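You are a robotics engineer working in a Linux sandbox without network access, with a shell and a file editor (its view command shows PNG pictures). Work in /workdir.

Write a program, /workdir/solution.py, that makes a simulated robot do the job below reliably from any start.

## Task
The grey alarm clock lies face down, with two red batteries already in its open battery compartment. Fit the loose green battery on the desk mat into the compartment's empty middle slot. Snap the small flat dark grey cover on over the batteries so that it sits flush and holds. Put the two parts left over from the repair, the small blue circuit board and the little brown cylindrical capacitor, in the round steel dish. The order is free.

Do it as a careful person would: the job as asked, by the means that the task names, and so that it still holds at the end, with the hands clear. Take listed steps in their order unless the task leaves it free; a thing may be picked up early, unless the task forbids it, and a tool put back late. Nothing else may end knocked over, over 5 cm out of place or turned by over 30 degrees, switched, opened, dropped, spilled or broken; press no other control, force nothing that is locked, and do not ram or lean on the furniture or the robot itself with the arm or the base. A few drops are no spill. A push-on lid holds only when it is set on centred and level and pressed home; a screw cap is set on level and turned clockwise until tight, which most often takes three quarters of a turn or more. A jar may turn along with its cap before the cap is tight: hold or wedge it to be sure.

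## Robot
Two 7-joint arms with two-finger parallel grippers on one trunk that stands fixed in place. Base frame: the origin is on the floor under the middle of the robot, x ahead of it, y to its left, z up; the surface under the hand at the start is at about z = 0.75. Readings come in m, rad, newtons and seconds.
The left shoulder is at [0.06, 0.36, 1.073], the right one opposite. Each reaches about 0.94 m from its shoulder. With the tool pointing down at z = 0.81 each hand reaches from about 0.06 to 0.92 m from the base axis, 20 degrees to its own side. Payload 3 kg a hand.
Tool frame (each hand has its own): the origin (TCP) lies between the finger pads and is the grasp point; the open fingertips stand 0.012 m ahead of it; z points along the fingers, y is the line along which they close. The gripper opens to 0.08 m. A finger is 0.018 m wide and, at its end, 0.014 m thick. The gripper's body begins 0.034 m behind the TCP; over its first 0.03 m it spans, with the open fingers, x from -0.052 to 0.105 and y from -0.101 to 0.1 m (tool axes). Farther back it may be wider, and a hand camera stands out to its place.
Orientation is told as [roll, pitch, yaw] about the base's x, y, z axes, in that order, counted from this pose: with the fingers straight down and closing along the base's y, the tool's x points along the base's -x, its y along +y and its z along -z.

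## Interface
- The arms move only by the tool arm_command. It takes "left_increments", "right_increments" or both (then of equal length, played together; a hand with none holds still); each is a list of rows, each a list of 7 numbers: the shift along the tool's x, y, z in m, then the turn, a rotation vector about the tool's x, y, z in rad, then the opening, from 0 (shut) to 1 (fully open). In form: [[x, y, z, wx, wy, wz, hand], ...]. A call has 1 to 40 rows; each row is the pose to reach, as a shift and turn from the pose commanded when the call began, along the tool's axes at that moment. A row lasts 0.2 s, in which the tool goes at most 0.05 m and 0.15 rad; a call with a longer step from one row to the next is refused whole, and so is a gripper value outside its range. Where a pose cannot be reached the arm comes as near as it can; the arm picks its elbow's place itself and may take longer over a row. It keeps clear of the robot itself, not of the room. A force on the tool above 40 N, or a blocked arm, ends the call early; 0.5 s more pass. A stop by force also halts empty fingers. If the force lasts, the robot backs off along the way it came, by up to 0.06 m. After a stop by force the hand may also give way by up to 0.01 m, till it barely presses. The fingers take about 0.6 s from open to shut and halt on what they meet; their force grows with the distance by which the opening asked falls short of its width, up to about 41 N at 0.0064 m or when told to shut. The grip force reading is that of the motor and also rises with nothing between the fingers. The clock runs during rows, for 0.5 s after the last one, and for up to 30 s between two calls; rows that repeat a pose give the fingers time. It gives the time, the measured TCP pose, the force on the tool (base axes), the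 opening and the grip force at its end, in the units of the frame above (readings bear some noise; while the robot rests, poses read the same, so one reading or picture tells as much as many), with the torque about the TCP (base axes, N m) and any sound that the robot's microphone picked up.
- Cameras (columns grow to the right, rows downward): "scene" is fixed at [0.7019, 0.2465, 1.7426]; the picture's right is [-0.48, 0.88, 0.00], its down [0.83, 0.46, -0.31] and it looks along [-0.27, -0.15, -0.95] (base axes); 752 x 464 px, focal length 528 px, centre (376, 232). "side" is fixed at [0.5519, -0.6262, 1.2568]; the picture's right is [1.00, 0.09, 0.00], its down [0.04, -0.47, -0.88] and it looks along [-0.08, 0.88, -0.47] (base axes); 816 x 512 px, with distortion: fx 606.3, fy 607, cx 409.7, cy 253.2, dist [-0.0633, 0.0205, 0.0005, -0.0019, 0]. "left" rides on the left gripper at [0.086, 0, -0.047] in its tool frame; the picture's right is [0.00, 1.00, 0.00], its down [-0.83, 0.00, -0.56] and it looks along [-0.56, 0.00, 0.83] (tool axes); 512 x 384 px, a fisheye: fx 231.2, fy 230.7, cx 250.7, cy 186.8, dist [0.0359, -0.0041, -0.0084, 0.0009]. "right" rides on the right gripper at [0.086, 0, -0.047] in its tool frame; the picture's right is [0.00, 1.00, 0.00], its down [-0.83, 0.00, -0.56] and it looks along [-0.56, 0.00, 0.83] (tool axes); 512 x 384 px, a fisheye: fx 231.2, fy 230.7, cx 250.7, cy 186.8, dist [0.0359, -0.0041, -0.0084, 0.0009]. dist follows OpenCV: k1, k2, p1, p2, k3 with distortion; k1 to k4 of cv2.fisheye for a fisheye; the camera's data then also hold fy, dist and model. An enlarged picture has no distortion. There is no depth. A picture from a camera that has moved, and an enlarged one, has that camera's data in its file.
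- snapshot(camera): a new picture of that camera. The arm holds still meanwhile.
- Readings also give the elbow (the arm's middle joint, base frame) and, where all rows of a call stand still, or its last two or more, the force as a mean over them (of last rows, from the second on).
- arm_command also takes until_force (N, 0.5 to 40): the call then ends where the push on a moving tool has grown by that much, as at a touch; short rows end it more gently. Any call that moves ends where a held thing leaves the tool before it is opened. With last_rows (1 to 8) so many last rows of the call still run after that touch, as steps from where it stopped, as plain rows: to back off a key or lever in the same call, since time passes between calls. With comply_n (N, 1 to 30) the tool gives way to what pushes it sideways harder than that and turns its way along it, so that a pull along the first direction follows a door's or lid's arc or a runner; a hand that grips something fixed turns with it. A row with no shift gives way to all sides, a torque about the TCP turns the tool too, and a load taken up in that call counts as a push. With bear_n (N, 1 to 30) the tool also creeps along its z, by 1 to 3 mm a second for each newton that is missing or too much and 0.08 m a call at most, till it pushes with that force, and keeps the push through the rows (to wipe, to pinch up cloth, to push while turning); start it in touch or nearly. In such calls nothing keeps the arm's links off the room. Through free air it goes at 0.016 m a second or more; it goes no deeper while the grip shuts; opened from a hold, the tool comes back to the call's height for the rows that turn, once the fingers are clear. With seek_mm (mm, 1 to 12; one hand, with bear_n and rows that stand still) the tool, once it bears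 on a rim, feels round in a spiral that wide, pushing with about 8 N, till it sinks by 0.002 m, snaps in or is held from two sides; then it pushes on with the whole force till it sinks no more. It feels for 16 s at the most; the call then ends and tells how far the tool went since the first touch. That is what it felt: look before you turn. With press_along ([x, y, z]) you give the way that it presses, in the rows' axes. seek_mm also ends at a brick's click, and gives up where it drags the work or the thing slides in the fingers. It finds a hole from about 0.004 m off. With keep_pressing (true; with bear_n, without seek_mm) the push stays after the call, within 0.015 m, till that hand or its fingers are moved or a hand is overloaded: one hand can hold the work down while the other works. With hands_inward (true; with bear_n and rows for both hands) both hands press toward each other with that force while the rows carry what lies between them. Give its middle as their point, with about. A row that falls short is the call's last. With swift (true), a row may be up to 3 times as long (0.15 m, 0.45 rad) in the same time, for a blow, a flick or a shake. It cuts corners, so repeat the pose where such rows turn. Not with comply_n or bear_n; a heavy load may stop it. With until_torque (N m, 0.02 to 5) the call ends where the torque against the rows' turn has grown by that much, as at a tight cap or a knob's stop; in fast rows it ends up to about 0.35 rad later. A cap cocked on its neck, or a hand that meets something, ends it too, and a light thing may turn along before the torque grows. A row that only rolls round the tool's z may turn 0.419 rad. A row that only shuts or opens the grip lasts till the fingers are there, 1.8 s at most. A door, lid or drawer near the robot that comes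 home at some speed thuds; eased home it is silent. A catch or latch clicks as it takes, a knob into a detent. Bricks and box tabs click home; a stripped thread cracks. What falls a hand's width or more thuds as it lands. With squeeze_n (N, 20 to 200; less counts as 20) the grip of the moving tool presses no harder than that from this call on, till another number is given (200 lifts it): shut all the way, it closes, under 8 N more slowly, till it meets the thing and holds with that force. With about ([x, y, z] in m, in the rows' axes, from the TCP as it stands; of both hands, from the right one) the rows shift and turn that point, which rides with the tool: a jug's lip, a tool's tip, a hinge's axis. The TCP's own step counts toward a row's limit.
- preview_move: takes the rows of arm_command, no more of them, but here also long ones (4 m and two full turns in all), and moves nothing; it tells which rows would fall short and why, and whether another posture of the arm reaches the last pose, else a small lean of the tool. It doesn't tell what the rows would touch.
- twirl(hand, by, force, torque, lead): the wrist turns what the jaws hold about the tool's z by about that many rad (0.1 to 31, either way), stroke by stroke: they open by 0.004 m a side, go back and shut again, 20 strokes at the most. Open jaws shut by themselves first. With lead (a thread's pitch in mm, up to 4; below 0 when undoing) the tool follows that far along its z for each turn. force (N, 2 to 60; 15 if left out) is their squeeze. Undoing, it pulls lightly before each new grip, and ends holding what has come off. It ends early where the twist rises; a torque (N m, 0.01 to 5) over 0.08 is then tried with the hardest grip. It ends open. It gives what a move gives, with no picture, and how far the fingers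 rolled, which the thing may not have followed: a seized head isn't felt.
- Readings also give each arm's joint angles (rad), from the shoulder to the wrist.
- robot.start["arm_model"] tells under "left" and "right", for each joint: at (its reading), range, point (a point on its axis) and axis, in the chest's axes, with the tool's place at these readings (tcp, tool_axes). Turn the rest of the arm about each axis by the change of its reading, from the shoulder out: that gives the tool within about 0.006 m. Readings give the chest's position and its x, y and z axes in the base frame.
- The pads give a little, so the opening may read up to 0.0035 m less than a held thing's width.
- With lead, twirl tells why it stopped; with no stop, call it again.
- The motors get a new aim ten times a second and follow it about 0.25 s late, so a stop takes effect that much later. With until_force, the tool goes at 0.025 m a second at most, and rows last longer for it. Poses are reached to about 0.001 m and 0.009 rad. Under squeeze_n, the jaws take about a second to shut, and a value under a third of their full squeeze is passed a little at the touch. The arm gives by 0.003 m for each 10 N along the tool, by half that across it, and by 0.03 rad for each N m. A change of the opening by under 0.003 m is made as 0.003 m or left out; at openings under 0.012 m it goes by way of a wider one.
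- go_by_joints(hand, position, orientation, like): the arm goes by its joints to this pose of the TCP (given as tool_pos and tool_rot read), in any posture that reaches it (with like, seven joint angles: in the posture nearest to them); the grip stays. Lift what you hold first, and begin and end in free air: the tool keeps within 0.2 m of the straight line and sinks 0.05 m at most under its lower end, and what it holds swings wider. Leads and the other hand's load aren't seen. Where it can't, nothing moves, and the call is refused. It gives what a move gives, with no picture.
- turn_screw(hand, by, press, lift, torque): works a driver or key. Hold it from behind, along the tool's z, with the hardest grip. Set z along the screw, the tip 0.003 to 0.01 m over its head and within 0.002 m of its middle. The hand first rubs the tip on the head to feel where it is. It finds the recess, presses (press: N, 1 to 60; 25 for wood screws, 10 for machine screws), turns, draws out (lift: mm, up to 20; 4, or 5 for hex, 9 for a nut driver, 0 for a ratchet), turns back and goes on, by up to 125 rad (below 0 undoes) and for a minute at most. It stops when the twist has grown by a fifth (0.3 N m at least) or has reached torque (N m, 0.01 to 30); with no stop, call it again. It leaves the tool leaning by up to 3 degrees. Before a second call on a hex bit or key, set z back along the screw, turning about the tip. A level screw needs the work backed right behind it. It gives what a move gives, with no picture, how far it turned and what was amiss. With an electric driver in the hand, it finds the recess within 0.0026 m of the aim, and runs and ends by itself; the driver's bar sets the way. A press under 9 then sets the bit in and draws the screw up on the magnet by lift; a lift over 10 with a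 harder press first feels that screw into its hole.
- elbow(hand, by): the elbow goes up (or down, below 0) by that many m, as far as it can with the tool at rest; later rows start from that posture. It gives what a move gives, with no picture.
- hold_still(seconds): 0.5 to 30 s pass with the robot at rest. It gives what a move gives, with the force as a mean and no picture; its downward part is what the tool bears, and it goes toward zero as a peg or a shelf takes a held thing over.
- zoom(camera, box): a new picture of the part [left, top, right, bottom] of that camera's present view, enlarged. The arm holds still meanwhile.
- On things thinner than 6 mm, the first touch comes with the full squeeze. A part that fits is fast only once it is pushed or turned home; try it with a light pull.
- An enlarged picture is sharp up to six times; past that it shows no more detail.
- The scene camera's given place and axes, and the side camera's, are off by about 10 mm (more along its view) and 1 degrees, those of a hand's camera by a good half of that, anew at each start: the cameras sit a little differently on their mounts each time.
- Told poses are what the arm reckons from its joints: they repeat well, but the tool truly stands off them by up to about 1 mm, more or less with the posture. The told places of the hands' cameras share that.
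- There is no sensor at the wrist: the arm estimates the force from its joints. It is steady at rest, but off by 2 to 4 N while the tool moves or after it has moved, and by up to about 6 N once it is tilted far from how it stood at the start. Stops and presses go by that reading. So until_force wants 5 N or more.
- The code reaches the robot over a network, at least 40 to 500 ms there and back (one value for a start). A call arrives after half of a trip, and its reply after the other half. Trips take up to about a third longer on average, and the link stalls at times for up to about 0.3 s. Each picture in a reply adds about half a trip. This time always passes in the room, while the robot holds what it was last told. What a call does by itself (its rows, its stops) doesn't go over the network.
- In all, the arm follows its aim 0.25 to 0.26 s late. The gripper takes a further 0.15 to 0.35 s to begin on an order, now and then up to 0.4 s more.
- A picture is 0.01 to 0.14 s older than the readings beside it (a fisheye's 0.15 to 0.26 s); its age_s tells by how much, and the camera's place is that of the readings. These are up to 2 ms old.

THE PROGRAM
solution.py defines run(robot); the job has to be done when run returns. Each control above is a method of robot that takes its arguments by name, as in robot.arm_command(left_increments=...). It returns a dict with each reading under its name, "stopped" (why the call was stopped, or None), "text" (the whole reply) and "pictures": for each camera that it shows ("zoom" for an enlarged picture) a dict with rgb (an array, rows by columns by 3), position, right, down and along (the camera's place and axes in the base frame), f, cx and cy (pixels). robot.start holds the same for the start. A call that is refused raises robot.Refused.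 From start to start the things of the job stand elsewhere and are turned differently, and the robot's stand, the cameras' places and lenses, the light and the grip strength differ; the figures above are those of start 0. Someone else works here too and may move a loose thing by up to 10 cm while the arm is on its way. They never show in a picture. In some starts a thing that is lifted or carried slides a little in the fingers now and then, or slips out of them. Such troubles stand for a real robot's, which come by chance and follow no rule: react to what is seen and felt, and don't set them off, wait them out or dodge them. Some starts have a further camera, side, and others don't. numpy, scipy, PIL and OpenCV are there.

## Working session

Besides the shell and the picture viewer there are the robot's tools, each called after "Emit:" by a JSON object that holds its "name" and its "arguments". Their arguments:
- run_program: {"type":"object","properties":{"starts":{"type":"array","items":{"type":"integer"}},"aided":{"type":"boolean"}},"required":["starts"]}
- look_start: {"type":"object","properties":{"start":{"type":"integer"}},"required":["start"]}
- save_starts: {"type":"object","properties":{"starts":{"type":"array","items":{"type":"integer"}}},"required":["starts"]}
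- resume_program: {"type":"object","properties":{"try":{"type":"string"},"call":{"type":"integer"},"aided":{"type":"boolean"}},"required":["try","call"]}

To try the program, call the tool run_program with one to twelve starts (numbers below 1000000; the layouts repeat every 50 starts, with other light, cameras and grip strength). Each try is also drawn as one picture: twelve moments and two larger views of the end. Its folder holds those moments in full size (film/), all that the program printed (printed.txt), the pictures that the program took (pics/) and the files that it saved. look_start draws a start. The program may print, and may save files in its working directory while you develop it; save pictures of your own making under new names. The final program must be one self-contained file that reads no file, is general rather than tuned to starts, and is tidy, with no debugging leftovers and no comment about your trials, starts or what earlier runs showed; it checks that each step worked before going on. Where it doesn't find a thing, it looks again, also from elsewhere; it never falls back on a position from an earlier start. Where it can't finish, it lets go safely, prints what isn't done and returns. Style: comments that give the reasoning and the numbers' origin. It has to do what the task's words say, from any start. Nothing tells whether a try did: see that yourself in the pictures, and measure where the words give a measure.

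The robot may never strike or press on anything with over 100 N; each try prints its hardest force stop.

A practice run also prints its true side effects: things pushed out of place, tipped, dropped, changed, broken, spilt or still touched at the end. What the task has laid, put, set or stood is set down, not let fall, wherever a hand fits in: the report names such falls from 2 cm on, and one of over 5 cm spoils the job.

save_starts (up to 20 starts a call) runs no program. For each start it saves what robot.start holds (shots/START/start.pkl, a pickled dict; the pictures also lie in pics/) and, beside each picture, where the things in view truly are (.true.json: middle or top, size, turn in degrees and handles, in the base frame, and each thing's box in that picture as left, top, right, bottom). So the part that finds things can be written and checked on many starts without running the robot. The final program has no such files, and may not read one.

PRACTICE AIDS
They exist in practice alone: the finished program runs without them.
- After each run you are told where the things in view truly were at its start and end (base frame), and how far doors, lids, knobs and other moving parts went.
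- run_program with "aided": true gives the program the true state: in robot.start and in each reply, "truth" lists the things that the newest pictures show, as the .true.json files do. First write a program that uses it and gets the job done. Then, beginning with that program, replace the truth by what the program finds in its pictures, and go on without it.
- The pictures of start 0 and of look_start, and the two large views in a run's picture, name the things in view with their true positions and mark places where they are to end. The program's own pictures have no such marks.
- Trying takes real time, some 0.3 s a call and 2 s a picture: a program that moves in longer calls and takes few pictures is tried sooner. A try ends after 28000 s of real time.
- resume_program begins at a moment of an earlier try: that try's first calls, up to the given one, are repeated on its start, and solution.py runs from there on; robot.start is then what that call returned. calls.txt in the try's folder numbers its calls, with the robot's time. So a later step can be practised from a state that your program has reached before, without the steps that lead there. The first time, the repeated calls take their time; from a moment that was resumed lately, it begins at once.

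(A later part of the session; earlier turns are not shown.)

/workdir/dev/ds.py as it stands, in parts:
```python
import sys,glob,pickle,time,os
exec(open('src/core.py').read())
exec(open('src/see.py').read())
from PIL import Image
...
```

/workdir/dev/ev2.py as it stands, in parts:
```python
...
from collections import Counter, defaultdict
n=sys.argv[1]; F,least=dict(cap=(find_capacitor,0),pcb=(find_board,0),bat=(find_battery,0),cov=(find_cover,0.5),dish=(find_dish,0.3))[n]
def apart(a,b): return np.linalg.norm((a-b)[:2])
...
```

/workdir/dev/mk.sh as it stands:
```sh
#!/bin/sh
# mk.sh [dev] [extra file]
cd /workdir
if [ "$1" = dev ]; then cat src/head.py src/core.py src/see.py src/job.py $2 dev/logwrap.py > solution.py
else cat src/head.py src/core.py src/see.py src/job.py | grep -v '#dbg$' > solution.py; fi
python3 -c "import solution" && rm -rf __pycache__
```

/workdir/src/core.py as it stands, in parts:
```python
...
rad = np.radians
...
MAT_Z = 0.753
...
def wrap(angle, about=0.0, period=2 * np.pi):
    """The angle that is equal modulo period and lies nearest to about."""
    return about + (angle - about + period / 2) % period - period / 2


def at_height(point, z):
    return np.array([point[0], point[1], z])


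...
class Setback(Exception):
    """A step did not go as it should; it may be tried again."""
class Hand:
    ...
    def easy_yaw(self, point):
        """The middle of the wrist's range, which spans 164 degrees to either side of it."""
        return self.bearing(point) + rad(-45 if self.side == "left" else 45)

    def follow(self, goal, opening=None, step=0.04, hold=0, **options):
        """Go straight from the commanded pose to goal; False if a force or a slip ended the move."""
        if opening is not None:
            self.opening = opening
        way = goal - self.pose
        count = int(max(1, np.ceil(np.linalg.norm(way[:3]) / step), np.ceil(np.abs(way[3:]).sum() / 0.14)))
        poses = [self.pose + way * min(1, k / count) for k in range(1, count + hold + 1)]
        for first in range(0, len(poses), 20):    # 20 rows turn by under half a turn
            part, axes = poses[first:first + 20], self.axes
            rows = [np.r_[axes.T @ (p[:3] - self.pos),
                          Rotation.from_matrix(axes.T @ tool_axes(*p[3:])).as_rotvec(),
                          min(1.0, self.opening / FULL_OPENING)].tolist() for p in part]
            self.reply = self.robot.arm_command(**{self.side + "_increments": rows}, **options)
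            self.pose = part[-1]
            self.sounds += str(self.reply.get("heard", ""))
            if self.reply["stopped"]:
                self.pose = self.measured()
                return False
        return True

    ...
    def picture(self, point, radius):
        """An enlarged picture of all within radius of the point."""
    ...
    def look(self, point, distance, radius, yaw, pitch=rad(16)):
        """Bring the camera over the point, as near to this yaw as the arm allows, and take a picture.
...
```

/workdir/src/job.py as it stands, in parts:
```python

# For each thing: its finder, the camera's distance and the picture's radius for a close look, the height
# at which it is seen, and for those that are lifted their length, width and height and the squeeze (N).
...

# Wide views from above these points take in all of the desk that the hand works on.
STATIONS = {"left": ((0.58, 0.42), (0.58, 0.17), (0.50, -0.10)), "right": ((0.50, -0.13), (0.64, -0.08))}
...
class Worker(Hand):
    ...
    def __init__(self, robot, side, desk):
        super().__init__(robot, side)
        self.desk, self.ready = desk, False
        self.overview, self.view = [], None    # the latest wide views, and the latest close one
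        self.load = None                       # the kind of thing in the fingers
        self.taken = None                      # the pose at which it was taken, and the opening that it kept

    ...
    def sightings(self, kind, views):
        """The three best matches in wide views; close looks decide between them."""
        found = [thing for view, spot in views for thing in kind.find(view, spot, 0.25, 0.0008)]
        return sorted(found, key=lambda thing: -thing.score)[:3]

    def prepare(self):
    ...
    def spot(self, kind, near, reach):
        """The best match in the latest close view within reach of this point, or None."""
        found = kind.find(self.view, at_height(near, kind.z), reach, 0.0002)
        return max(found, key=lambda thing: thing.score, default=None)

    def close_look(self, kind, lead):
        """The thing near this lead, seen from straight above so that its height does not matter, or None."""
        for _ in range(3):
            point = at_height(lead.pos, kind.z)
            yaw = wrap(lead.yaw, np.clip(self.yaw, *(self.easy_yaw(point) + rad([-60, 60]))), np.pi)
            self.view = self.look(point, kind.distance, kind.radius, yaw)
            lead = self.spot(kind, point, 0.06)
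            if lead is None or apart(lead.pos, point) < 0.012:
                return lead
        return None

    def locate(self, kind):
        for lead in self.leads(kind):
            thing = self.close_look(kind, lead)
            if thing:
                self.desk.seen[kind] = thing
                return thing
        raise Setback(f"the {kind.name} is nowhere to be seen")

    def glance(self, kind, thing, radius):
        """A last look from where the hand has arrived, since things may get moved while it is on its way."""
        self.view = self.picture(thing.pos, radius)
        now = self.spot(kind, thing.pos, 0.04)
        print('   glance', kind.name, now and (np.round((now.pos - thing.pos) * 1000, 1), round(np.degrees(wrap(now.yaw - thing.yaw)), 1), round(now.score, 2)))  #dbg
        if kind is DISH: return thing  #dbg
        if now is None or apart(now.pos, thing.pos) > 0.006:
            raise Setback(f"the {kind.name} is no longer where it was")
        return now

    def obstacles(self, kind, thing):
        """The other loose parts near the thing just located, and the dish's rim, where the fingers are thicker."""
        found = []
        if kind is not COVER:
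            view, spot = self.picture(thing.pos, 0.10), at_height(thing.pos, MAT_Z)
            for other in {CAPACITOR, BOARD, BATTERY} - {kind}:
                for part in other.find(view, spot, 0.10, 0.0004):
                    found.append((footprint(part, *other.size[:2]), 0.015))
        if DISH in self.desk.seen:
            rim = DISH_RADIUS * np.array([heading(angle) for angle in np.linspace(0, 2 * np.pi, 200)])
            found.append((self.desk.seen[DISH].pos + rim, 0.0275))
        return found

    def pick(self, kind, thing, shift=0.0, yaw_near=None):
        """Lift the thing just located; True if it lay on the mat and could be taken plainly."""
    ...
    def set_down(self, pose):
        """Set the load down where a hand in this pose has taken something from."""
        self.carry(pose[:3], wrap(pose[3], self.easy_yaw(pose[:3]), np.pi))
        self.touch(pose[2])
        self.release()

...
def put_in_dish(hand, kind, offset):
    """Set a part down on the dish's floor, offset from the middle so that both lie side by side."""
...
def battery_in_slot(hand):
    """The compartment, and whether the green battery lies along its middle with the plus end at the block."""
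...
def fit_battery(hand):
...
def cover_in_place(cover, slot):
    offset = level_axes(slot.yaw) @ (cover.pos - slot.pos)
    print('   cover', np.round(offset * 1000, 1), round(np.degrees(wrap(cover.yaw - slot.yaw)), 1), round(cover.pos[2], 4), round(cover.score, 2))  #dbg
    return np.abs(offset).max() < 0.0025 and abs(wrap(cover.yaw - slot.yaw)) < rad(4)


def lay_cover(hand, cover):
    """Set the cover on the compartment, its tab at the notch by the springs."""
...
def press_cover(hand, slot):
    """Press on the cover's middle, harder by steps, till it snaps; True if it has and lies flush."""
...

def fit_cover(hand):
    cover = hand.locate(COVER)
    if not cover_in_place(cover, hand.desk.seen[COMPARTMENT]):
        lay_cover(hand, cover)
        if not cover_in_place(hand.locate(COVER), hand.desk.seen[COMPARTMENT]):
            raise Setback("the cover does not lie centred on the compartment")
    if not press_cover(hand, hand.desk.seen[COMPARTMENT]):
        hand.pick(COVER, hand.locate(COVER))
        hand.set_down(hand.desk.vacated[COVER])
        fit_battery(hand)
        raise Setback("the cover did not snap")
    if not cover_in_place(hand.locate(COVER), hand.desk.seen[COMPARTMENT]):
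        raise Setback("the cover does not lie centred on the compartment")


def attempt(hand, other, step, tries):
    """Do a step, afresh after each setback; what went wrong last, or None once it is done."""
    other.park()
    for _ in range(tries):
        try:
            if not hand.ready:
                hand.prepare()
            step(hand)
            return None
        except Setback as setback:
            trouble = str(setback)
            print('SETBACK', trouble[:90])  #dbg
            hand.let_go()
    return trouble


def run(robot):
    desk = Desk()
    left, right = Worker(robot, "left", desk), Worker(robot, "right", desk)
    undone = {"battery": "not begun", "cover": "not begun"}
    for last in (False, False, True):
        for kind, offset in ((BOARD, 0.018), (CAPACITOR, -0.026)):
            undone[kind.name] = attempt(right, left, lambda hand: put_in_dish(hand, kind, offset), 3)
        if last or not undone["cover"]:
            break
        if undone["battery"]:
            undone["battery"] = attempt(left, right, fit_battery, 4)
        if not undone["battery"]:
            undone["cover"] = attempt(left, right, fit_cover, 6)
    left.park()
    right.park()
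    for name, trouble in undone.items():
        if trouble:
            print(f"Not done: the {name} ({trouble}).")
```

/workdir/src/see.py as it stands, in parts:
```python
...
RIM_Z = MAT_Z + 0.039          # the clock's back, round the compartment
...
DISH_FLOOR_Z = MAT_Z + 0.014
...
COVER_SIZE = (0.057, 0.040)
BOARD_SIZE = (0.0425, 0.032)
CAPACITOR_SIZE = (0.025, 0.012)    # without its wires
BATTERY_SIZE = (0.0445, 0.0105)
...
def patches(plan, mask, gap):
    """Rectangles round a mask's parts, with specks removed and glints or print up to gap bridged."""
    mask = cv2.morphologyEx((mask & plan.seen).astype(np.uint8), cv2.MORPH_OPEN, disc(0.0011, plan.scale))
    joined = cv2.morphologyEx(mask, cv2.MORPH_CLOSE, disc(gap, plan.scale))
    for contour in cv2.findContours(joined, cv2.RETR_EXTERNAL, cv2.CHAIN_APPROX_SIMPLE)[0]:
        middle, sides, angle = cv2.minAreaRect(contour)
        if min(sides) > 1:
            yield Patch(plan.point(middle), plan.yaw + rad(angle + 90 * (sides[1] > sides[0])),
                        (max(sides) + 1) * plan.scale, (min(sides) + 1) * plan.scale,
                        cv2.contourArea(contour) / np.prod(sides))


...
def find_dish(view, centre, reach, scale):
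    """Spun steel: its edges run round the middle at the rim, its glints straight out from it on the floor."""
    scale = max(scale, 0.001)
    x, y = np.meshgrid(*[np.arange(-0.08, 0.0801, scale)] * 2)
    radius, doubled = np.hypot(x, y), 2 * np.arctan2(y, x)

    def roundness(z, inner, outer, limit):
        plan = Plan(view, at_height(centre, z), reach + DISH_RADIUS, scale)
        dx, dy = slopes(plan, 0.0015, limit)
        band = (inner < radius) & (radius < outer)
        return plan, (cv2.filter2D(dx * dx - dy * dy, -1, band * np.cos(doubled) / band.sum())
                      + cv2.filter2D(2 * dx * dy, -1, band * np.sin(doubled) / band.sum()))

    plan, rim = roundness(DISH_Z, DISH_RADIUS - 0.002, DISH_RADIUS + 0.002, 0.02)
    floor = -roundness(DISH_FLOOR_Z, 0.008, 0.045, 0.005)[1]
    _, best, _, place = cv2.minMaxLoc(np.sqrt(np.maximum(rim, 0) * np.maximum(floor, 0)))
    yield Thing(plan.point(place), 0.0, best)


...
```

```bash
cd /workdir; python3 - <<'EOF'
s=open('src/see.py').read()
def rep(s,a,b):
    assert s.count(a)==1,(s.count(a),a); return s.replace(a,b)
s=rep(s,'''    floor = -roundness(DISH_FLOOR_Z, 0.008, 0.045, 0.005)[1]
    _, best, _, place = cv2.minMaxLoc(np.sqrt(np.maximum(rim, 0) * np.maximum(floor, 0)))
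''','''    floor = -roundness(DISH_FLOOR_Z, 0.008, 0.045, 0.003)[1]
    # The rim counts double, since parts in the dish hide some of the floor.
    _, best, _, place = cv2.minMaxLoc(np.cbrt(np.maximum(rim, 0) ** 2 * np.maximum(floor, 0)))
''')
s=rep(s,'''    """Rectangles round a mask's parts, with specks removed and glints or print up to gap bridged."""
''','''    """Rectangles round a mask's parts that are wholly in view, specks removed and glints up to gap bridged."""
    inside = cv2.erode(plan.seen.astype(np.uint8), np.ones((5, 5)), borderValue=0)
''')
s=rep(s,'''        if min(sides) > 1:
''','''        if min(sides) > 1 and inside[contour[:, 0, 1], contour[:, 0, 0]].all():
''')
open('src/see.py','w').write(s)

s=open('src/core.py').read()
s=rep(s,'''            self.reply = self.robot.arm_command(**{self.side + "_increments": rows}, **options)
''','''            try:
                self.reply = self.robot.arm_command(**{self.side + "_increments": rows}, **options)
            except self.robot.Refused as refusal:
                raise Setback(f"a move was refused: {refusal}") from None
''')
open('src/core.py','w').write(s)

s=open('src/job.py').read()
s=rep(s,s[s.index('# For each thing: its finder'):s.index('# Wide views from above')],'''# For each thing: its finder and the least score that counts (between the best of other things and its
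# own worst), the camera's distance and the picture's radius for a close look, the height at which it is
# seen, and for those that are lifted their length, width and height and the squeeze (N).
# At 0.225 m the fingertips pass above the jug, wherever a lead takes them.
Kind = namedtuple("Kind", "name find least distance radius z size squeeze", defaults=(None, 0))
CAPACITOR = Kind("capacitor", find_capacitor, 0.6, 0.225, 0.06, MAT_Z, (*CAPACITOR_SIZE, 0.012), 20)
BOARD = Kind("circuit board", find_board, 0.6, 0.225, 0.06, MAT_Z, (*BOARD_SIZE, 0.004), 20)
BATTERY = Kind("battery", find_battery, 0.6, 0.225, 0.06, MAT_Z, (*BATTERY_SIZE, 0.0105), 40)
COVER = Kind("cover", find_cover, 0.58, 0.19, 0.07, MAT_Z, (*COVER_SIZE, 0.004), 30)
DISH = Kind("dish", find_dish, 0.32, 0.25, 0.115, MAT_Z)
COMPARTMENT = Kind("battery compartment", find_compartment, 0.0, 0.13, 0.045, RIM_Z)

''')
s=rep(s,'''        self.load = None                       # the kind of thing in the fingers
''','''        self.doubted = np.zeros(3)             # where a glance last failed to find a thing
        self.load = None                       # the kind of thing in the fingers
''')
s=rep(s,'''        return sorted(found, key=lambda thing: -thing.score)[:3]
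''','''        return sorted((thing for thing in found if thing.score > 0.8 * kind.least), key=lambda t: -t.score)[:3]
''')
s=rep(s,s[s.index('    def close_look'):s.index('    def locate')],'''    def close_look(self, kind, lead):
        """The thing near this lead, or None.

        It is seen from straight above, so that its height does not matter, or else, in case glare has
        hidden it, from 15 degrees aside.
        """
        for pitch in rad([16, 1]):
            for _ in range(3):
                point = at_height(lead.pos, kind.z)
                yaw = wrap(lead.yaw, np.clip(self.yaw, *(self.easy_yaw(point) + rad([-60, 60]))), np.pi)
                self.view = self.look(point, kind.distance, kind.radius, yaw, pitch)
                thing = self.spot(kind, point, 0.06)
                if thing is None or thing.score < kind.least:
                    break
                if apart(thing.pos, point) < 0.012:
                    return thing
                lead = thing
        return None

''')
s=rep(s,s[s.index('    def glance'):s.index('    def obstacles')],'''    def glance(self, kind, thing, radius):
        """A last look from where the hand has arrived, since things may get moved while it is on its way.

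        The view is oblique and glare may spoil it, so a place that a close look has confirmed since
        is not doubted again.
        """
        self.view = self.picture(thing.pos, radius)
        now = self.spot(kind, thing.pos, 0.04)
        print('   glance', kind.name, now and (np.round((now.pos - thing.pos) * 1000, 1), round(np.degrees(wrap(now.yaw - thing.yaw)), 1), round(now.score, 2)))  #dbg
        if now and apart(now.pos, thing.pos) < 0.009:
            return now
        if apart(self.doubted, thing.pos) < 0.004:
            return thing
        self.doubted = thing.pos
        raise Setback(f"the {kind.name} is no longer where it was")

''')
s=rep(s,'''    if not cover_in_place(cover, hand.desk.seen[COMPARTMENT]):
        lay_cover(hand, cover)
''','''    if not cover_in_place(cover, hand.desk.seen[COMPARTMENT]):
        if apart(cover.pos, hand.doubted) > 0.06 > apart(hand.doubted, hand.desk.seen[COMPARTMENT].pos):
            hand.locate(COMPARTMENT)
            cover = hand.locate(COVER)
        lay_cover(hand, cover)
''')
open('src/job.py','w').write(s)
EOF
sed -i "s/cov=(find_cover,0.5),dish=(find_dish,0.3)/cov=(find_cover,0.5),dish=(find_dish,0.26)/" dev/ev2.py; python3 dev/ev2.py bat & python3 dev/ev2.py pcb; python3 dev/ev2.py cap; wait
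```

```text
bat [(('close', 'hit'), 82), (('close', 'miss'), 32), (('glance', 'hit'), 17), (('obst', 'hit'), 34), (('obst', 'miss'), 1), (('wide', 'hit'), 61), (('wide', 'miss'), 7)] 19
('close', 'hit') 85 score [0.82 0.83 0.85 1.   1.  ] err [1. 2. 3.]
('glance', 'hit') 17 score [0.71 0.72 0.93 0.96 0.96] err [2.3 3.1 4.2]
('obst', 'hit') 34 score [0.97 0.98 0.99 1.   1.  ] err [0.8 1.7 3.4]
('wide', 'hit') 66 score [0.97 0.98 0.99 1.   1.  ] err [1.4 2.3 4.1]
pcb [(('close', 'hit'), 67), (('close', 'miss'), 8), (('glance', 'hit'), 12), (('obst', 'hit'), 21), (('wide', 'hit'), 76)] 22
('close', 'hit') 67 score [0.82 0.83 0.89 0.98 0.99] err [0.8 1.9 2.5]
('glance', 'hit') 12 score [0.84 0.84 0.88 0.95 0.96] err [3.8 4.3 5.3]
('obst', 'hit') 21 score [0.91 0.91 0.94 0.97 0.98] err [0.5 1.3 2. ]
('wide', 'hit') 76 score [0.76 0.82 0.87 0.92 0.94] err [ 2.3  4.4 10.7]
cap [(('close', 'hit'), 75), (('close', 'miss'), 6), (('glance', 'hit'), 13), (('obst', 'false'), 2), (('obst', 'hit'), 27), (('wide', 'false'), 1), (('wide', 'hit'), 76), (('wide', 'miss'), 10)] 25
('close', 'hit') 89 score [0.82 0.91 0.95 0.98 0.99] err [ 8.4  9.7 11.1]
('glance', 'hit') 13 score [0.73 0.74 0.82 0.96 0.97] err [3.2 6.8 6.9]
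('obst', 'false') 2 score [0.76 0.76 0.77 0.78 0.78] err [0. 0. 0.]
('obst', 'hit') 27 score [0.92 0.92 0.96 0.99 0.99] err [ 0.8  6.2 12.5]
('wide', 'false') 1 score [0.61 0.61 0.61 0.61 0.61] err [0. 0. 0.]
('wide', 'hit') 84 score [0.76 0.9  0.96 0.98 0.99] err [ 6.2 10.5 14.6]
```

```bash
cd /workdir; python3 - <<'EOF'
def rep(s,a,b):
    assert s.count(a)==1,(s.count(a),a); return s.replace(a,b)
s=open('src/job.py').read()
s=rep(s,s[s.index('def fit_cover'):s.index('def attempt')],'''def fit_cover(hand):
    again = COVER in hand.desk.seen
    cover = hand.locate(COVER)
    if again and apart(cover.pos, hand.desk.seen[COMPARTMENT].pos) > 0.065:    # the batteries are open to view
        if not battery_in_slot(hand)[1]:
            fit_battery(hand)
        cover = hand.locate(COVER)
    if not cover_in_place(cover, hand.desk.seen[COMPARTMENT]):
        lay_cover(hand, cover)
        if not cover_in_place(hand.locate(COVER), hand.desk.seen[COMPARTMENT]):
            raise Setback("the cover does not lie centred on the compartment")
    if not press_cover(hand, hand.desk.seen[COMPARTMENT]):
        hand.pick(COVER, hand.locate(COVER))
        hand.set_down(hand.desk.vacated[COVER])
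        fit_battery(hand)
        raise Setback("the cover did not snap")
    cover_in_place(hand.locate(COVER), hand.desk.seen[COMPARTMENT])  #dbg


''')
s=s.replace("put_in_dish(hand, kind, offset), 3)","put_in_dish(hand, kind, offset), 4)").replace("attempt(left, right, fit_battery, 4)","attempt(left, right, fit_battery, 6)")
open('src/job.py','w').write(s)
EOF
dev/mk.sh dev
```

```text
(no output)
```

Emit:
{"name": "run_program", "arguments": {"starts": [26,27,103,104,105,106,107,108], "aided": true}}

```text
start 26: the program ran to its end; ended at 370 s after 218 calls; force stops 0; side effects: none; picture: runs/025_start26/film.png
truly, at the start (base frame, m): small battery middle [0.448, -0.209, 0.758], turned 1.0 degrees; centre clock battery slot top [0.603, 0.225, 0.779], turned -95.0 degrees; alarm clock middle [0.605, 0.246, 0.772], turned -95.0 degrees; salvaged circuit board middle [0.448, -0.159, 0.757], turned -143.0 degrees; steel parts dish middle [0.611, -0.124, 0.774], turned 15.0 degrees; capacitor middle [0.531, -0.001, 0.759], turned -163.0 degrees; test lead plug middle [0.485, 0.276, 0.787], turned -5.0 degrees; test lead plug middle [0.486, 0.29, 0.787], turned -5.0 degrees; range dial middle [0.481, 0.325, 0.783], turned to 135.0 degrees (shut 0.0, open 270.0); ribbon cable middle [0.567, 0.246, 0.777], its own corners [[0.564, 0.254, 0.762], [0.564, 0.237, 0.762], [0.577, 0.237, 0.788], [0.578, 0.254, 0.788]], 53% lying open; small battery middle [0.591, 0.227, 0.785], turned -92.0 degrees; small battery middle [0.614, 0.224, 0.785], turned -92.0 degrees; multimeter middle [0.481, 0.329, 0.766], turned -5.0 degrees; clock circuit board middle [0.549, 0.239, 0.757], turned -90.0 degrees; flat brush middle [0.579, 0.156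, 0.774], turned 171.0 degrees; test probe middle [0.557, 0.321, 0.759], turned -88.0 degrees
truly, at the end (base frame, m): small battery middle [0.606, 0.226, 0.784], turned -95.0 degrees; centre clock battery slot top [0.605, 0.226, 0.779], turned -95.0 degrees; alarm clock middle [0.607, 0.247, 0.772], turned -95.0 degrees; salvaged circuit board middle [0.629, -0.125, 0.771], turned 98.0 degrees; steel parts dish middle [0.611, -0.124, 0.774], turned 16.0 degrees; capacitor middle [0.586, -0.138, 0.773], turned 98.0 degrees; fine brush middle [0.536, 0.505, 0.756], turned -22.0 degrees; range dial middle [0.481, 0.325, 0.783], turned to 135.0 degrees (shut 0.0, open 270.0); multimeter middle [0.481, 0.329, 0.766], turned -5.0 degrees; test lead plug middle [0.486, 0.29, 0.787], turned -5.0 degrees; test lead plug middle [0.485, 0.276, 0.787], turned -5.0 degrees; test probe middle [0.557, 0.321, 0.759], turned -88.0 degrees; phone middle [0.523, 0.649, 0.758], turned -70.0 degrees; ctrl key middle [0.671, 0.444, 0.782], slid to -0.0 (shut 0.0, open 0.004); computer power button middle [0.705, -0.503, 1.121], slid to -0.0 (shut 0.0, open 0.002); phone charger middle [0.497, 0.739, 0.818], turned -90.0 degrees
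truly, parts that move: range dial turns from 0 (shut) to 270 (open) degrees: 135 at the start, 135 to 135 on the way, 135 at the end; menu mouse button slides from 0 (shut) to 1 (open) mm: -0 at the start, -0 to -0 on the way, -0 at the end; keypad enter key slides from 0 (shut) to 4 (open) mm: -0 at the start, -0 to -0 on the way, -0 at the end; scroll wheel turns from 0 (shut) to 360 (open) degrees: -0 at the start, -0 to -0 on the way, -0 at the end; keypad period key slides from 0 (shut) to 4 (open) mm: -0 at the start, -0 to -0 on the way, -0 at the end; keypad plus key slides from 0 (shut) to 4 (open) mm: -0 at the start, -0 to -0 on the way, -0 at the end; keypad three key slides from 0 (shut) to 4 (open) mm: -0 at the start, -0 to -0 on the way, -0 at the end; monitor power button slides from 0 (shut) to 2 (open) mm: -0 at the start, -0 to -0 on the way, -0 at the end

start 27: the program ran to its end; ended at 390 s after 219 calls; force stops 0; side effects: none; picture: runs/025_start27/film.png
truly, at the start (base frame, m): small battery middle [0.422, -0.116, 0.758], turned 85.0 degrees; centre clock battery slot top [0.553, 0.225, 0.779], turned -95.0 degrees; alarm clock middle [0.555, 0.246, 0.772], turned -95.0 degrees; salvaged circuit board middle [0.379, -0.118, 0.757], turned 84.0 degrees; steel parts dish middle [0.63, -0.1, 0.774], turned -90.0 degrees; capacitor middle [0.411, -0.053, 0.759], turned -49.0 degrees; test lead plug middle [0.436, 0.29, 0.787], turned -5.0 degrees; test lead plug middle [0.435, 0.276, 0.787], turned -5.0 degrees; range dial middle [0.431, 0.325, 0.783], turned to 135.0 degrees (shut 0.0, open 270.0); ribbon cable middle [0.517, 0.246, 0.777], its own corners [[0.514, 0.254, 0.762], [0.514, 0.237, 0.762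], [0.527, 0.237, 0.788], [0.528, 0.254, 0.788]], 53% lying open; multimeter middle [0.431, 0.329, 0.766], turned -5.0 degrees; small battery middle [0.541, 0.227, 0.785], turned -92.0 degrees; test probe middle [0.507, 0.321, 0.759], turned -88.0 degrees; small battery middle [0.564, 0.224, 0.785], turned -92.0 degrees; space key middle [0.617, 0.325, 0.782], slid to -0.0 (shut 0.0, open 0.004); clock circuit board middle [0.499, 0.239, 0.757], turned -90.0 degrees
truly, at the end (base frame, m): small battery middle [0.556, 0.223, 0.784], turned -94.0 degrees; centre clock battery slot top [0.556, 0.223, 0.779], turned -94.0 degrees; alarm clock middle [0.558, 0.243, 0.772], turned -94.0 degrees; salvaged circuit board middle [0.647, -0.099, 0.771], turned -81.0 degrees; steel parts dish middle [0.63, -0.1, 0.774], turned -90.0 degrees; capacitor middle [0.602, -0.096, 0.773], turned -80.0 degrees; fine brush middle [0.486, 0.505, 0.756], turned -22.0 degrees; computer power button middle [0.655, -0.503, 1.121], slid to -0.0 (shut 0.0, open 0.002); range dial middle [0.431, 0.325, 0.783], turned to 135.0 degrees (shut 0.0, open 270.0); ctrl key middle [0.621, 0.444, 0.782], slid to -0.0 (shut 0.0, open 0.004); multimeter middle [0.431, 0.329, 0.766], turned -5.0 degrees; sys key middle [0.62, 0.42, 0.782], slid to -0.0 (shut 0.0, open 0.004); test lead plug middle [0.436, 0.29, 0.787], turned -5.0 degrees; alt key middle [0.619, 0.397, 0.782], slid to -0.0 (shut 0.0, open 0.004); shift key middle [0.64, 0.434, 0.782], slid to -0.0 (shut 0.0, open 0.004); test lead plug middle [0.435, 0.276, 0.787], turned -5.0 degrees
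truly, parts that move: range dial turns from 0 (shut) to 270 (open) degrees: 135 at the start, 135 to 135 on the way, 135 at the end; space key slides from 0 (shut) to 4 (open) mm: -0 at the start, -0 to -0 on the way, -0 at the end; ctrl key slides from 0 (shut) to 4 (open) mm: -0 at the start, -0 to -0 on the way, -0 at the end; sys key slides from 0 (shut) to 4 (open) mm: -0 at the start, -0 to -0 on the way, -0 at the end; alt key slides from 0 (shut) to 4 (open) mm: -0 at the start, -0 to -0 on the way, -0 at the end; keypad enter key slides from 0 (shut) to 4 (open) mm: -0 at the start, -0 to -0 on the way, -0 at the end; shift key slides from 0 (shut) to 4 (open) mm: -0 at the start, -0 to -0 on the way, -0 at the end; monitor power button slides from 0 (shut) to 2 (open) mm: -0 at the start, -0 to -0 on the way, -0 at the end

start 103: the program ran to its end; ended at 364 s after 223 calls; force stops 0; side effects: none; picture: runs/025_start103/film.png
truly, at the start (base frame, m): small battery middle [0.545, -0.042, 0.758], turned -85.0 degrees; centre clock battery slot top [0.653, 0.225, 0.779], turned -95.0 degrees; alarm clock middle [0.655, 0.246, 0.772], turned -95.0 degrees; salvaged circuit board middle [0.528, -0.115, 0.757], turned 130.0 degrees; steel parts dish middle [0.73, -0.1, 0.774], turned -90.0 degrees; capacitor middle [0.62, -0.067, 0.759], turned -56.0 degrees; test lead plug middle [0.535, 0.277, 0.787], turned -5.0 degrees; test lead plug middle [0.536, 0.29, 0.787], turned -5.0 degrees; range dial middle [0.531, 0.325, 0.783], turned to 135.0 degrees (shut 0.0, open 270.0); multimeter middle [0.531, 0.329, 0.766], turned -5.0 degrees; ribbon cable middle [0.617, 0.246, 0.777], its own corners [[0.614, 0.254, 0.762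], [0.614, 0.237, 0.762], [0.627, 0.238, 0.788], [0.628, 0.255, 0.788]], 53% lying open; small battery middle [0.641, 0.227, 0.785], turned -92.0 degrees; clock circuit board middle [0.599, 0.24, 0.757], turned -90.0 degrees; test probe middle [0.607, 0.321, 0.759], turned -88.0 degrees; small battery middle [0.664, 0.225, 0.785], turned -92.0 degrees; test probe middle [0.523, 0.151, 0.759], turned 79.0 degrees
truly, at the end (base frame, m): small battery middle [0.654, 0.225, 0.784], turned -95.0 degrees; centre clock battery slot top [0.653, 0.225, 0.779], turned -95.0 degrees; alarm clock middle [0.655, 0.246, 0.772], turned -95.0 degrees; salvaged circuit board middle [0.748, -0.099, 0.771], turned 96.0 degrees; steel parts dish middle [0.73, -0.1, 0.774], turned -90.0 degrees; capacitor middle [0.703, -0.095, 0.773], turned -84.0 degrees; range dial middle [0.531, 0.325, 0.783], turned to 135.0 degrees (shut 0.0, open 270.0); fine brush middle [0.586, 0.505, 0.756], turned -22.0 degrees; multimeter middle [0.531, 0.329, 0.766], turned -5.0 degrees; test lead plug middle [0.536, 0.29, 0.787], turned -5.0 degrees; test lead plug middle [0.535, 0.277, 0.787], turned -5.0 degrees; phone middle [0.573, 0.65, 0.758], turned -70.0 degrees; phone charger middle [0.547, 0.74, 0.818], turned -90.0 degrees; test probe middle [0.607, 0.321, 0.759], turned -88.0 degrees; travel adaptor middle [0.499, 0.736, 0.798], turned -90.0 degrees; test lead middle [0.475, 0.399, 0.694]
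truly, parts that move: range dial turns from 0 (shut) to 270 (open) degrees: 135 at the start, 135 to 135 on the way, 135 at the end; monitor power button slides from 0 (shut) to 2 (open) mm: -0 at the start, -0 to -0 on the way, -0 at the end; keypad enter key slides from 0 (shut) to 4 (open) mm: -0 at the start, -0 to -0 on the way, -0 at the end; menu mouse button slides from 0 (shut) to 1 (open) mm: -0 at the start, -0 to -0 on the way, -0 at the end; scroll wheel turns from 0 (shut) to 360 (open) degrees: -0 at the start, -0 to -0 on the way, -0 at the end; keypad plus key slides from 0 (shut) to 4 (open) mm: -0 at the start, -0 to -0 on the way, -0 at the end; keypad period key slides from 0 (shut) to 4 (open) mm: -0 at the start, -0 to -0 on the way, -0 at the end; keypad minus key slides from 0 (shut) to 4 (open) mm: -0 at the start, -0 to -0 on the way, -0 at the end

start 104: the program ran to its end; ended at 337 s after 221 calls; force stops 0; side effects: none; picture: runs/025_start104/film.png
truly, at the start (base frame, m): small battery middle [0.517, -0.23, 0.758], turned 81.0 degrees; centre clock battery slot top [0.603, 0.175, 0.779], turned -95.0 degrees; alarm clock middle [0.605, 0.196, 0.772], turned -95.0 degrees; salvaged circuit board middle [0.454, -0.192, 0.757], turned -88.0 degrees; steel parts dish middle [0.663, -0.145, 0.774], turned 96.0 degrees; capacitor middle [0.523, -0.086, 0.759], turned 78.0 degrees; test lead plug middle [0.486, 0.24, 0.787], turned -5.0 degrees; test lead plug middle [0.485, 0.226, 0.787], turned -5.0 degrees; range dial middle [0.481, 0.275, 0.783], turned to 135.0 degrees (shut 0.0, open 270.0); ribbon cable middle [0.567, 0.196, 0.777], its own corners [[0.564, 0.204, 0.762], [0.564, 0.187, 0.762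], [0.577, 0.187, 0.788], [0.578, 0.204, 0.788]], 53% lying open; small battery middle [0.591, 0.177, 0.785], turned -92.0 degrees; multimeter middle [0.481, 0.279, 0.766], turned -5.0 degrees; small battery middle [0.614, 0.174, 0.785], turned -92.0 degrees; test probe middle [0.557, 0.271, 0.759], turned -88.0 degrees; space key middle [0.667, 0.275, 0.782], slid to -0.0 (shut 0.0, open 0.004); clock circuit board middle [0.549, 0.189, 0.757], turned -90.0 degrees
truly, at the end (base frame, m): small battery middle [0.604, 0.182, 0.784], turned -95.0 degrees; centre clock battery slot top [0.604, 0.182, 0.779], turned -95.0 degrees; alarm clock middle [0.606, 0.203, 0.772], turned -95.0 degrees; salvaged circuit board middle [0.682, -0.147, 0.771], turned 94.0 degrees; steel parts dish middle [0.663, -0.145, 0.774], turned 96.0 degrees; capacitor middle [0.636, -0.138, 0.773], turned -86.0 degrees; fine brush middle [0.536, 0.455, 0.756], turned -22.0 degrees; phone charger middle [0.497, 0.689, 0.818], turned -90.0 degrees; phone middle [0.523, 0.599, 0.758], turned -70.0 degrees; lamp adaptor middle [0.531, 0.689, 0.822], turned -90.0 degrees; travel adaptor middle [0.449, 0.686, 0.798], turned -90.0 degrees; range dial middle [0.481, 0.275, 0.783], turned to 135.0 degrees (shut 0.0, open 270.0); lamp lead middle [0.576, 0.685, 0.812]; multimeter middle [0.481, 0.279, 0.766], turned -5.0 degrees; test lead plug middle [0.486, 0.24, 0.787], turned -5.0 degrees; ctrl key middle [0.671, 0.394, 0.782], slid to -0.0 (shut 0.0, open 0.004)
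truly, parts that move: range dial turns from 0 (shut) to 270 (open) degrees: 135 at the start, 135 to 135 on the way, 135 at the end; space key slides from 0 (shut) to 4 (open) mm: -0 at the start, -0 to -0 on the way, -0 at the end; computer power button slides from 0 (shut) to 2 (open) mm: -0 at the start, -0 to -0 on the way, -0 at the end; menu mouse button slides from 0 (shut) to 1 (open) mm: -0 at the start, -0 to -0 on the way, -0 at the end; scroll wheel turns from 0 (shut) to 360 (open) degrees: -0 at the start, -0 to -0 on the way, -0 at the end; keypad enter key slides from 0 (shut) to 4 (open) mm: -0 at the start, -0 to -0 on the way, -0 at the end; keypad period key slides from 0 (shut) to 4 (open) mm: -0 at the start, -0 to -0 on the way, -0 at the end; main mouse button slides from 0 (shut) to 1 (open) mm: -0 at the start, -0 to -0 on the way, -0 at the end

start 105: the program ran to its end; ended at 369 s after 219 calls; force stops 0; side effects: none; picture: runs/025_start105/film.png
truly, at the start (base frame, m): small battery middle [0.439, -0.155, 0.758], turned 112.0 degrees; centre clock battery slot top [0.603, 0.175, 0.779], turned -95.0 degrees; alarm clock middle [0.605, 0.196, 0.772], turned -95.0 degrees; salvaged circuit board middle [0.434, -0.247, 0.757], turned -160.0 degrees; steel parts dish middle [0.682, -0.206, 0.774], turned -171.0 degrees; capacitor middle [0.564, -0.062, 0.759], turned -77.0 degrees; alt key middle [0.669, 0.347, 0.782], slid to -0.0 (shut 0.0, open 0.004); sys key middle [0.67, 0.37, 0.782], slid to -0.0 (shut 0.0, open 0.004); x key middle [0.688, 0.334, 0.782], slid to -0.0 (shut 0.0, open 0.004); c key middle [0.688, 0.315, 0.782], slid to -0.0 (shut 0.0, open 0.004); space key middle [0.667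, 0.275, 0.782], slid to -0.0 (shut 0.0, open 0.004); z key middle [0.689, 0.353, 0.782], slid to -0.0 (shut 0.0, open 0.004); v key middle [0.687, 0.296, 0.782], slid to -0.0 (shut 0.0, open 0.004); ctrl key middle [0.671, 0.394, 0.782], slid to -0.0 (shut 0.0, open 0.004); b key middle [0.686, 0.277, 0.782], slid to -0.0 (shut 0.0, open 0.004); shift key middle [0.69, 0.384, 0.782], slid to -0.0 (shut 0.0, open 0.004)
truly, at the end (base frame, m): small battery middle [0.608, 0.174, 0.784], turned -94.0 degrees; centre clock battery slot top [0.608, 0.174, 0.779], turned -94.0 degrees; alarm clock middle [0.609, 0.195, 0.772], turned -94.0 degrees; salvaged circuit board middle [0.7, -0.207, 0.771], turned 90.0 degrees; steel parts dish middle [0.682, -0.206, 0.774], turned -171.0 degrees; capacitor middle [0.656, -0.213, 0.773], turned 90.0 degrees; fine brush middle [0.536, 0.455, 0.756], turned -22.0 degrees; phone charger middle [0.497, 0.689, 0.818], turned -90.0 degrees; phone middle [0.523, 0.599, 0.758], turned -70.0 degrees; lamp adaptor middle [0.531, 0.689, 0.822], turned -90.0 degrees; travel adaptor middle [0.449, 0.686, 0.798], turned -90.0 degrees; range dial middle [0.481, 0.275, 0.783], turned to 135.0 degrees (shut 0.0, open 270.0); lamp lead middle [0.576, 0.685, 0.812]; multimeter middle [0.481, 0.279, 0.766], turned -5.0 degrees; test lead plug middle [0.486, 0.24, 0.787], turned -5.0 degrees; ctrl key middle [0.671, 0.394, 0.782], slid to -0.0 (shut 0.0, open 0.004)
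truly, parts that move: alt key slides from 0 (shut) to 4 (open) mm: -0 at the start, -0 to -0 on the way, -0 at the end; sys key slides from 0 (shut) to 4 (open) mm: -0 at the start, -0 to -0 on the way, -0 at the end; x key slides from 0 (shut) to 4 (open) mm: -0 at the start, -0 to -0 on the way, -0 at the end; c key slides from 0 (shut) to 4 (open) mm: -0 at the start, -0 to -0 on the way, -0 at the end; space key slides from 0 (shut) to 4 (open) mm: -0 at the start, -0 to -0 on the way, -0 at the end; z key slides from 0 (shut) to 4 (open) mm: -0 at the start, -0 to -0 on the way, -0 at the end; v key slides from 0 (shut) to 4 (open) mm: -0 at the start, -0 to -0 on the way, -0 at the end; ctrl key slides from 0 (shut) to 4 (open) mm: -0 at the start, -0 to -0 on the way, -0 at the end

start 106: the program ran to its end; ended at 354 s after 236 calls; force stops 0; side effects: none; picture: runs/025_start106/film.png
truly, at the start (base frame, m): small battery middle [0.474, -0.232, 0.758], turned 46.0 degrees; centre clock battery slot top [0.653, 0.175, 0.779], turned -95.0 degrees; alarm clock middle [0.655, 0.196, 0.772], turned -95.0 degrees; salvaged circuit board middle [0.616, -0.2, 0.757], turned -165.0 degrees; steel parts dish middle [0.73, -0.15, 0.774], turned -90.0 degrees; capacitor middle [0.553, -0.087, 0.759], turned 94.0 degrees; test lead plug middle [0.536, 0.24, 0.787], turned -5.0 degrees; space key middle [0.717, 0.275, 0.782], slid to -0.0 (shut 0.0, open 0.004); range dial middle [0.531, 0.275, 0.783], turned to 135.0 degrees (shut 0.0, open 270.0); alt key middle [0.719, 0.347, 0.782], slid to -0.0 (shut 0.0, open 0.004); test lead plug middle [0.535, 0.226, 0.787], turned -5.0 degrees; c key middle [0.738, 0.315, 0.782], slid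 to -0.0 (shut 0.0, open 0.004); v key middle [0.737, 0.296, 0.782], slid to -0.0 (shut 0.0, open 0.004); sys key middle [0.72, 0.37, 0.782], slid to -0.0 (shut 0.0, open 0.004); x key middle [0.738, 0.334, 0.782], slid to -0.0 (shut 0.0, open 0.004); b key middle [0.736, 0.277, 0.782], slid to -0.0 (shut 0.0, open 0.004)
truly, at the end (base frame, m): small battery middle [0.658, 0.175, 0.784], turned -94.0 degrees; centre clock battery slot top [0.658, 0.175, 0.779], turned -94.0 degrees; alarm clock middle [0.66, 0.196, 0.772], turned -94.0 degrees; salvaged circuit board middle [0.748, -0.151, 0.771], turned 92.0 degrees; steel parts dish middle [0.73, -0.15, 0.774], turned -90.0 degrees; capacitor middle [0.704, -0.141, 0.773], turned -88.0 degrees; phone charger middle [0.547, 0.689, 0.818], turned -90.0 degrees; fine brush middle [0.586, 0.455, 0.756], turned -22.0 degrees; travel adaptor middle [0.499, 0.686, 0.798], turned -90.0 degrees; phone middle [0.573, 0.599, 0.758], turned -70.0 degrees; lamp adaptor middle [0.581, 0.689, 0.822], turned -90.0 degrees; range dial middle [0.531, 0.275, 0.783], turned to 135.0 degrees (shut 0.0, open 270.0); multimeter middle [0.531, 0.279, 0.766], turned -5.0 degrees; lamp lead middle [0.626, 0.685, 0.812]; test lead plug middle [0.536, 0.24, 0.787], turned -5.0 degrees; test lead plug middle [0.535, 0.226, 0.787], turned -5.0 degrees
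truly, parts that move: space key slides from 0 (shut) to 4 (open) mm: -0 at the start, -0 to -0 on the way, -0 at the end; range dial turns from 0 (shut) to 270 (open) degrees: 135 at the start, 135 to 135 on the way, 135 at the end; alt key slides from 0 (shut) to 4 (open) mm: -0 at the start, -0 to -0 on the way, -0 at the end; c key slides from 0 (shut) to 4 (open) mm: -0 at the start, -0 to -0 on the way, -0 at the end; v key slides from 0 (shut) to 4 (open) mm: -0 at the start, -0 to -0 on the way, -0 at the end; sys key slides from 0 (shut) to 4 (open) mm: -0 at the start, -0 to -0 on the way, -0 at the end; x key slides from 0 (shut) to 4 (open) mm: -0 at the start, -0 to -0 on the way, -0 at the end; b key slides from 0 (shut) to 4 (open) mm: -0 at the start, -0 to -0 on the way, -0 at the end

start 107: the program ran to its end; ended at 363 s after 233 calls; force stops 0; side effects: none; picture: runs/025_start107/film.png
truly, at the start (base frame, m): small battery middle [0.422, -0.079, 0.758], turned 76.0 degrees; centre clock battery slot top [0.553, 0.275, 0.779], turned -95.0 degrees; alarm clock middle [0.555, 0.296, 0.772], turned -95.0 degrees; salvaged circuit board middle [0.512, -0.112, 0.757], turned -1.0 degrees; steel parts dish middle [0.633, -0.03, 0.774], turned 0.0 degrees; capacitor middle [0.424, 0.06, 0.759], turned -180.0 degrees; test lead plug middle [0.435, 0.326, 0.787], turned -5.0 degrees; test lead plug middle [0.436, 0.34, 0.787], turned -5.0 degrees; range dial middle [0.431, 0.375, 0.783], turned to 135.0 degrees (shut 0.0, open 270.0); multimeter middle [0.431, 0.379, 0.766], turned -5.0 degrees; menu mouse button middle [0.535, 0.094, 0.775], slid to -0.0 (shut 0.0, open 0.001); ribbon cable middle [0.517, 0.296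, 0.777], its own corners [[0.514, 0.304, 0.762], [0.514, 0.287, 0.762], [0.527, 0.287, 0.788], [0.528, 0.304, 0.788]], 53% lying open; scroll wheel middle [0.531, 0.11, 0.777], turned to -0.0 degrees (shut 0.0, open 360.0); small battery middle [0.541, 0.277, 0.785], turned -92.0 degrees; computer mouse middle [0.497, 0.111, 0.773], turned -91.0 degrees; clock circuit board middle [0.499, 0.289, 0.757], turned -90.0 degrees
truly, at the end (base frame, m): small battery middle [0.554, 0.272, 0.784], turned -95.0 degrees; centre clock battery slot top [0.554, 0.272, 0.779], turned -95.0 degrees; alarm clock middle [0.556, 0.293, 0.772], turned -95.0 degrees; salvaged circuit board middle [0.65, -0.024, 0.771], turned -75.0 degrees; steel parts dish middle [0.633, -0.03, 0.774], turned 0.0 degrees; capacitor middle [0.61, -0.044, 0.773], turned 105.0 degrees; range dial middle [0.431, 0.375, 0.783], turned to 135.0 degrees (shut 0.0, open 270.0); test lead plug middle [0.436, 0.34, 0.787], turned -5.0 degrees; multimeter middle [0.431, 0.379, 0.766], turned -5.0 degrees; test lead plug middle [0.435, 0.326, 0.787], turned -5.0 degrees; fine brush middle [0.486, 0.555, 0.756], turned -22.0 degrees; test probe middle [0.507, 0.371, 0.759], turned -88.0 degrees; sys key middle [0.62, 0.47, 0.782], slid to -0.0 (shut 0.0, open 0.004); ctrl key middle [0.621, 0.494, 0.782], slid to -0.0 (shut 0.0, open 0.004); alt key middle [0.619, 0.447, 0.782], slid to -0.0 (shut 0.0, open 0.004); shift key middle [0.64, 0.484, 0.782], slid to -0.0 (shut 0.0, open 0.004)
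truly, parts that move: range dial turns from 0 (shut) to 270 (open) degrees: 135 at the start, 135 to 135 on the way, 135 at the end; menu mouse button slides from 0 (shut) to 1 (open) mm: -0 at the start, -0 to -0 on the way, -0 at the end; scroll wheel turns from 0 (shut) to 360 (open) degrees: -0 at the start, -0 to -0 on the way, -0 at the end; keypad enter key slides from 0 (shut) to 4 (open) mm: -0 at the start, -0 to -0 on the way, -0 at the end; main mouse button slides from 0 (shut) to 1 (open) mm: -0 at the start, -0 to -0 on the way, -0 at the end; sys key slides from 0 (shut) to 4 (open) mm: -0 at the start, -0 to -0 on the way, -0 at the end; ctrl key slides from 0 (shut) to 4 (open) mm: -0 at the start, -0 to -0 on the way, -0 at the end; monitor power button slides from 0 (shut) to 2 (open) mm: -0 at the start, -0 to -0 on the way, -0 at the end

start 108: the program ran to its end; ended at 421 s after 290 calls; force stops 0; side effects: none; picture: runs/025_start108/film.png
truly, at the start (base frame, m): small battery middle [0.607, 0.034, 0.758], turned -58.0 degrees; centre clock battery slot top [0.653, 0.275, 0.779], turned -95.0 degrees; alarm clock middle [0.655, 0.296, 0.772], turned -95.0 degrees; salvaged circuit board middle [0.487, -0.153, 0.757], turned 28.0 degrees; steel parts dish middle [0.714, -0.128, 0.774], turned -8.0 degrees; capacitor middle [0.554, 0.026, 0.759], turned -72.0 degrees; test lead plug middle [0.535, 0.327, 0.787], turned -5.0 degrees; test lead plug middle [0.536, 0.34, 0.787], turned -5.0 degrees; range dial middle [0.531, 0.375, 0.783], turned to 135.0 degrees (shut 0.0, open 270.0); ribbon cable middle [0.617, 0.296, 0.777], its own corners [[0.614, 0.304, 0.762], [0.614, 0.287, 0.762], [0.627, 0.288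, 0.788], [0.628, 0.305, 0.788]], 53% lying open; small battery middle [0.641, 0.277, 0.785], turned -92.0 degrees; multimeter middle [0.531, 0.379, 0.766], turned -5.0 degrees; clock circuit board middle [0.599, 0.29, 0.757], turned -90.0 degrees; small battery middle [0.664, 0.275, 0.785], turned -92.0 degrees; flat brush middle [0.629, 0.207, 0.774], turned 171.0 degrees; test probe middle [0.523, 0.201, 0.759], turned 79.0 degrees
truly, at the end (base frame, m): small battery middle [0.659, 0.272, 0.784], turned -94.0 degrees; centre clock battery slot top [0.659, 0.272, 0.779], turned -94.0 degrees; alarm clock middle [0.66, 0.292, 0.772], turned -94.0 degrees; salvaged circuit board middle [0.731, -0.125, 0.771], turned -85.0 degrees; steel parts dish middle [0.714, -0.128, 0.774], turned -8.0 degrees; capacitor middle [0.689, -0.136, 0.773], turned 95.0 degrees; range dial middle [0.531, 0.375, 0.783], turned to 135.0 degrees (shut 0.0, open 270.0); test lead plug middle [0.536, 0.34, 0.787], turned -5.0 degrees; multimeter middle [0.531, 0.379, 0.766], turned -5.0 degrees; test lead plug middle [0.535, 0.327, 0.787], turned -5.0 degrees; fine brush middle [0.586, 0.555, 0.756], turned -22.0 degrees; test probe middle [0.607, 0.371, 0.759], turned -88.0 degrees; test lead middle [0.475, 0.449, 0.694]; ribbon cable middle [0.622, 0.292, 0.777], its own corners [[0.617, 0.301, 0.762], [0.615, 0.285, 0.762], [0.633, 0.283, 0.788], [0.634, 0.3, 0.788]], 58% lying open; clock circuit board middle [0.601, 0.288, 0.757], turned -95.0 degrees; sys key middle [0.721, 0.471, 0.782], slid to -0.0 (shut 0.0, open 0.004)
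truly, parts that move: range dial turns from 0 (shut) to 270 (open) degrees: 135 at the start, 135 to 135 on the way, 135 at the end; monitor power button slides from 0 (shut) to 2 (open) mm: -0 at the start, -0 to -0 on the way, -0 at the end; keypad enter key slides from 0 (shut) to 4 (open) mm: -0 at the start, -0 to -0 on the way, -0 at the end; keypad plus key slides from 0 (shut) to 4 (open) mm: -0 at the start, -0 to -0 on the way, -0 at the end; menu mouse button slides from 0 (shut) to 1 (open) mm: -0 at the start, -0 to -0 on the way, -0 at the end; scroll wheel turns from 0 (shut) to 360 (open) degrees: -0 at the start, -0 to -0 on the way, -0 at the end; keypad period key slides from 0 (shut) to 4 (open) mm: -0 at the start, -0 to -0 on the way, -0 at the end; main mouse button slides from 0 (shut) to 1 (open) mm: -0 at the start, -0 to -0 on the way, -0 at the end
```

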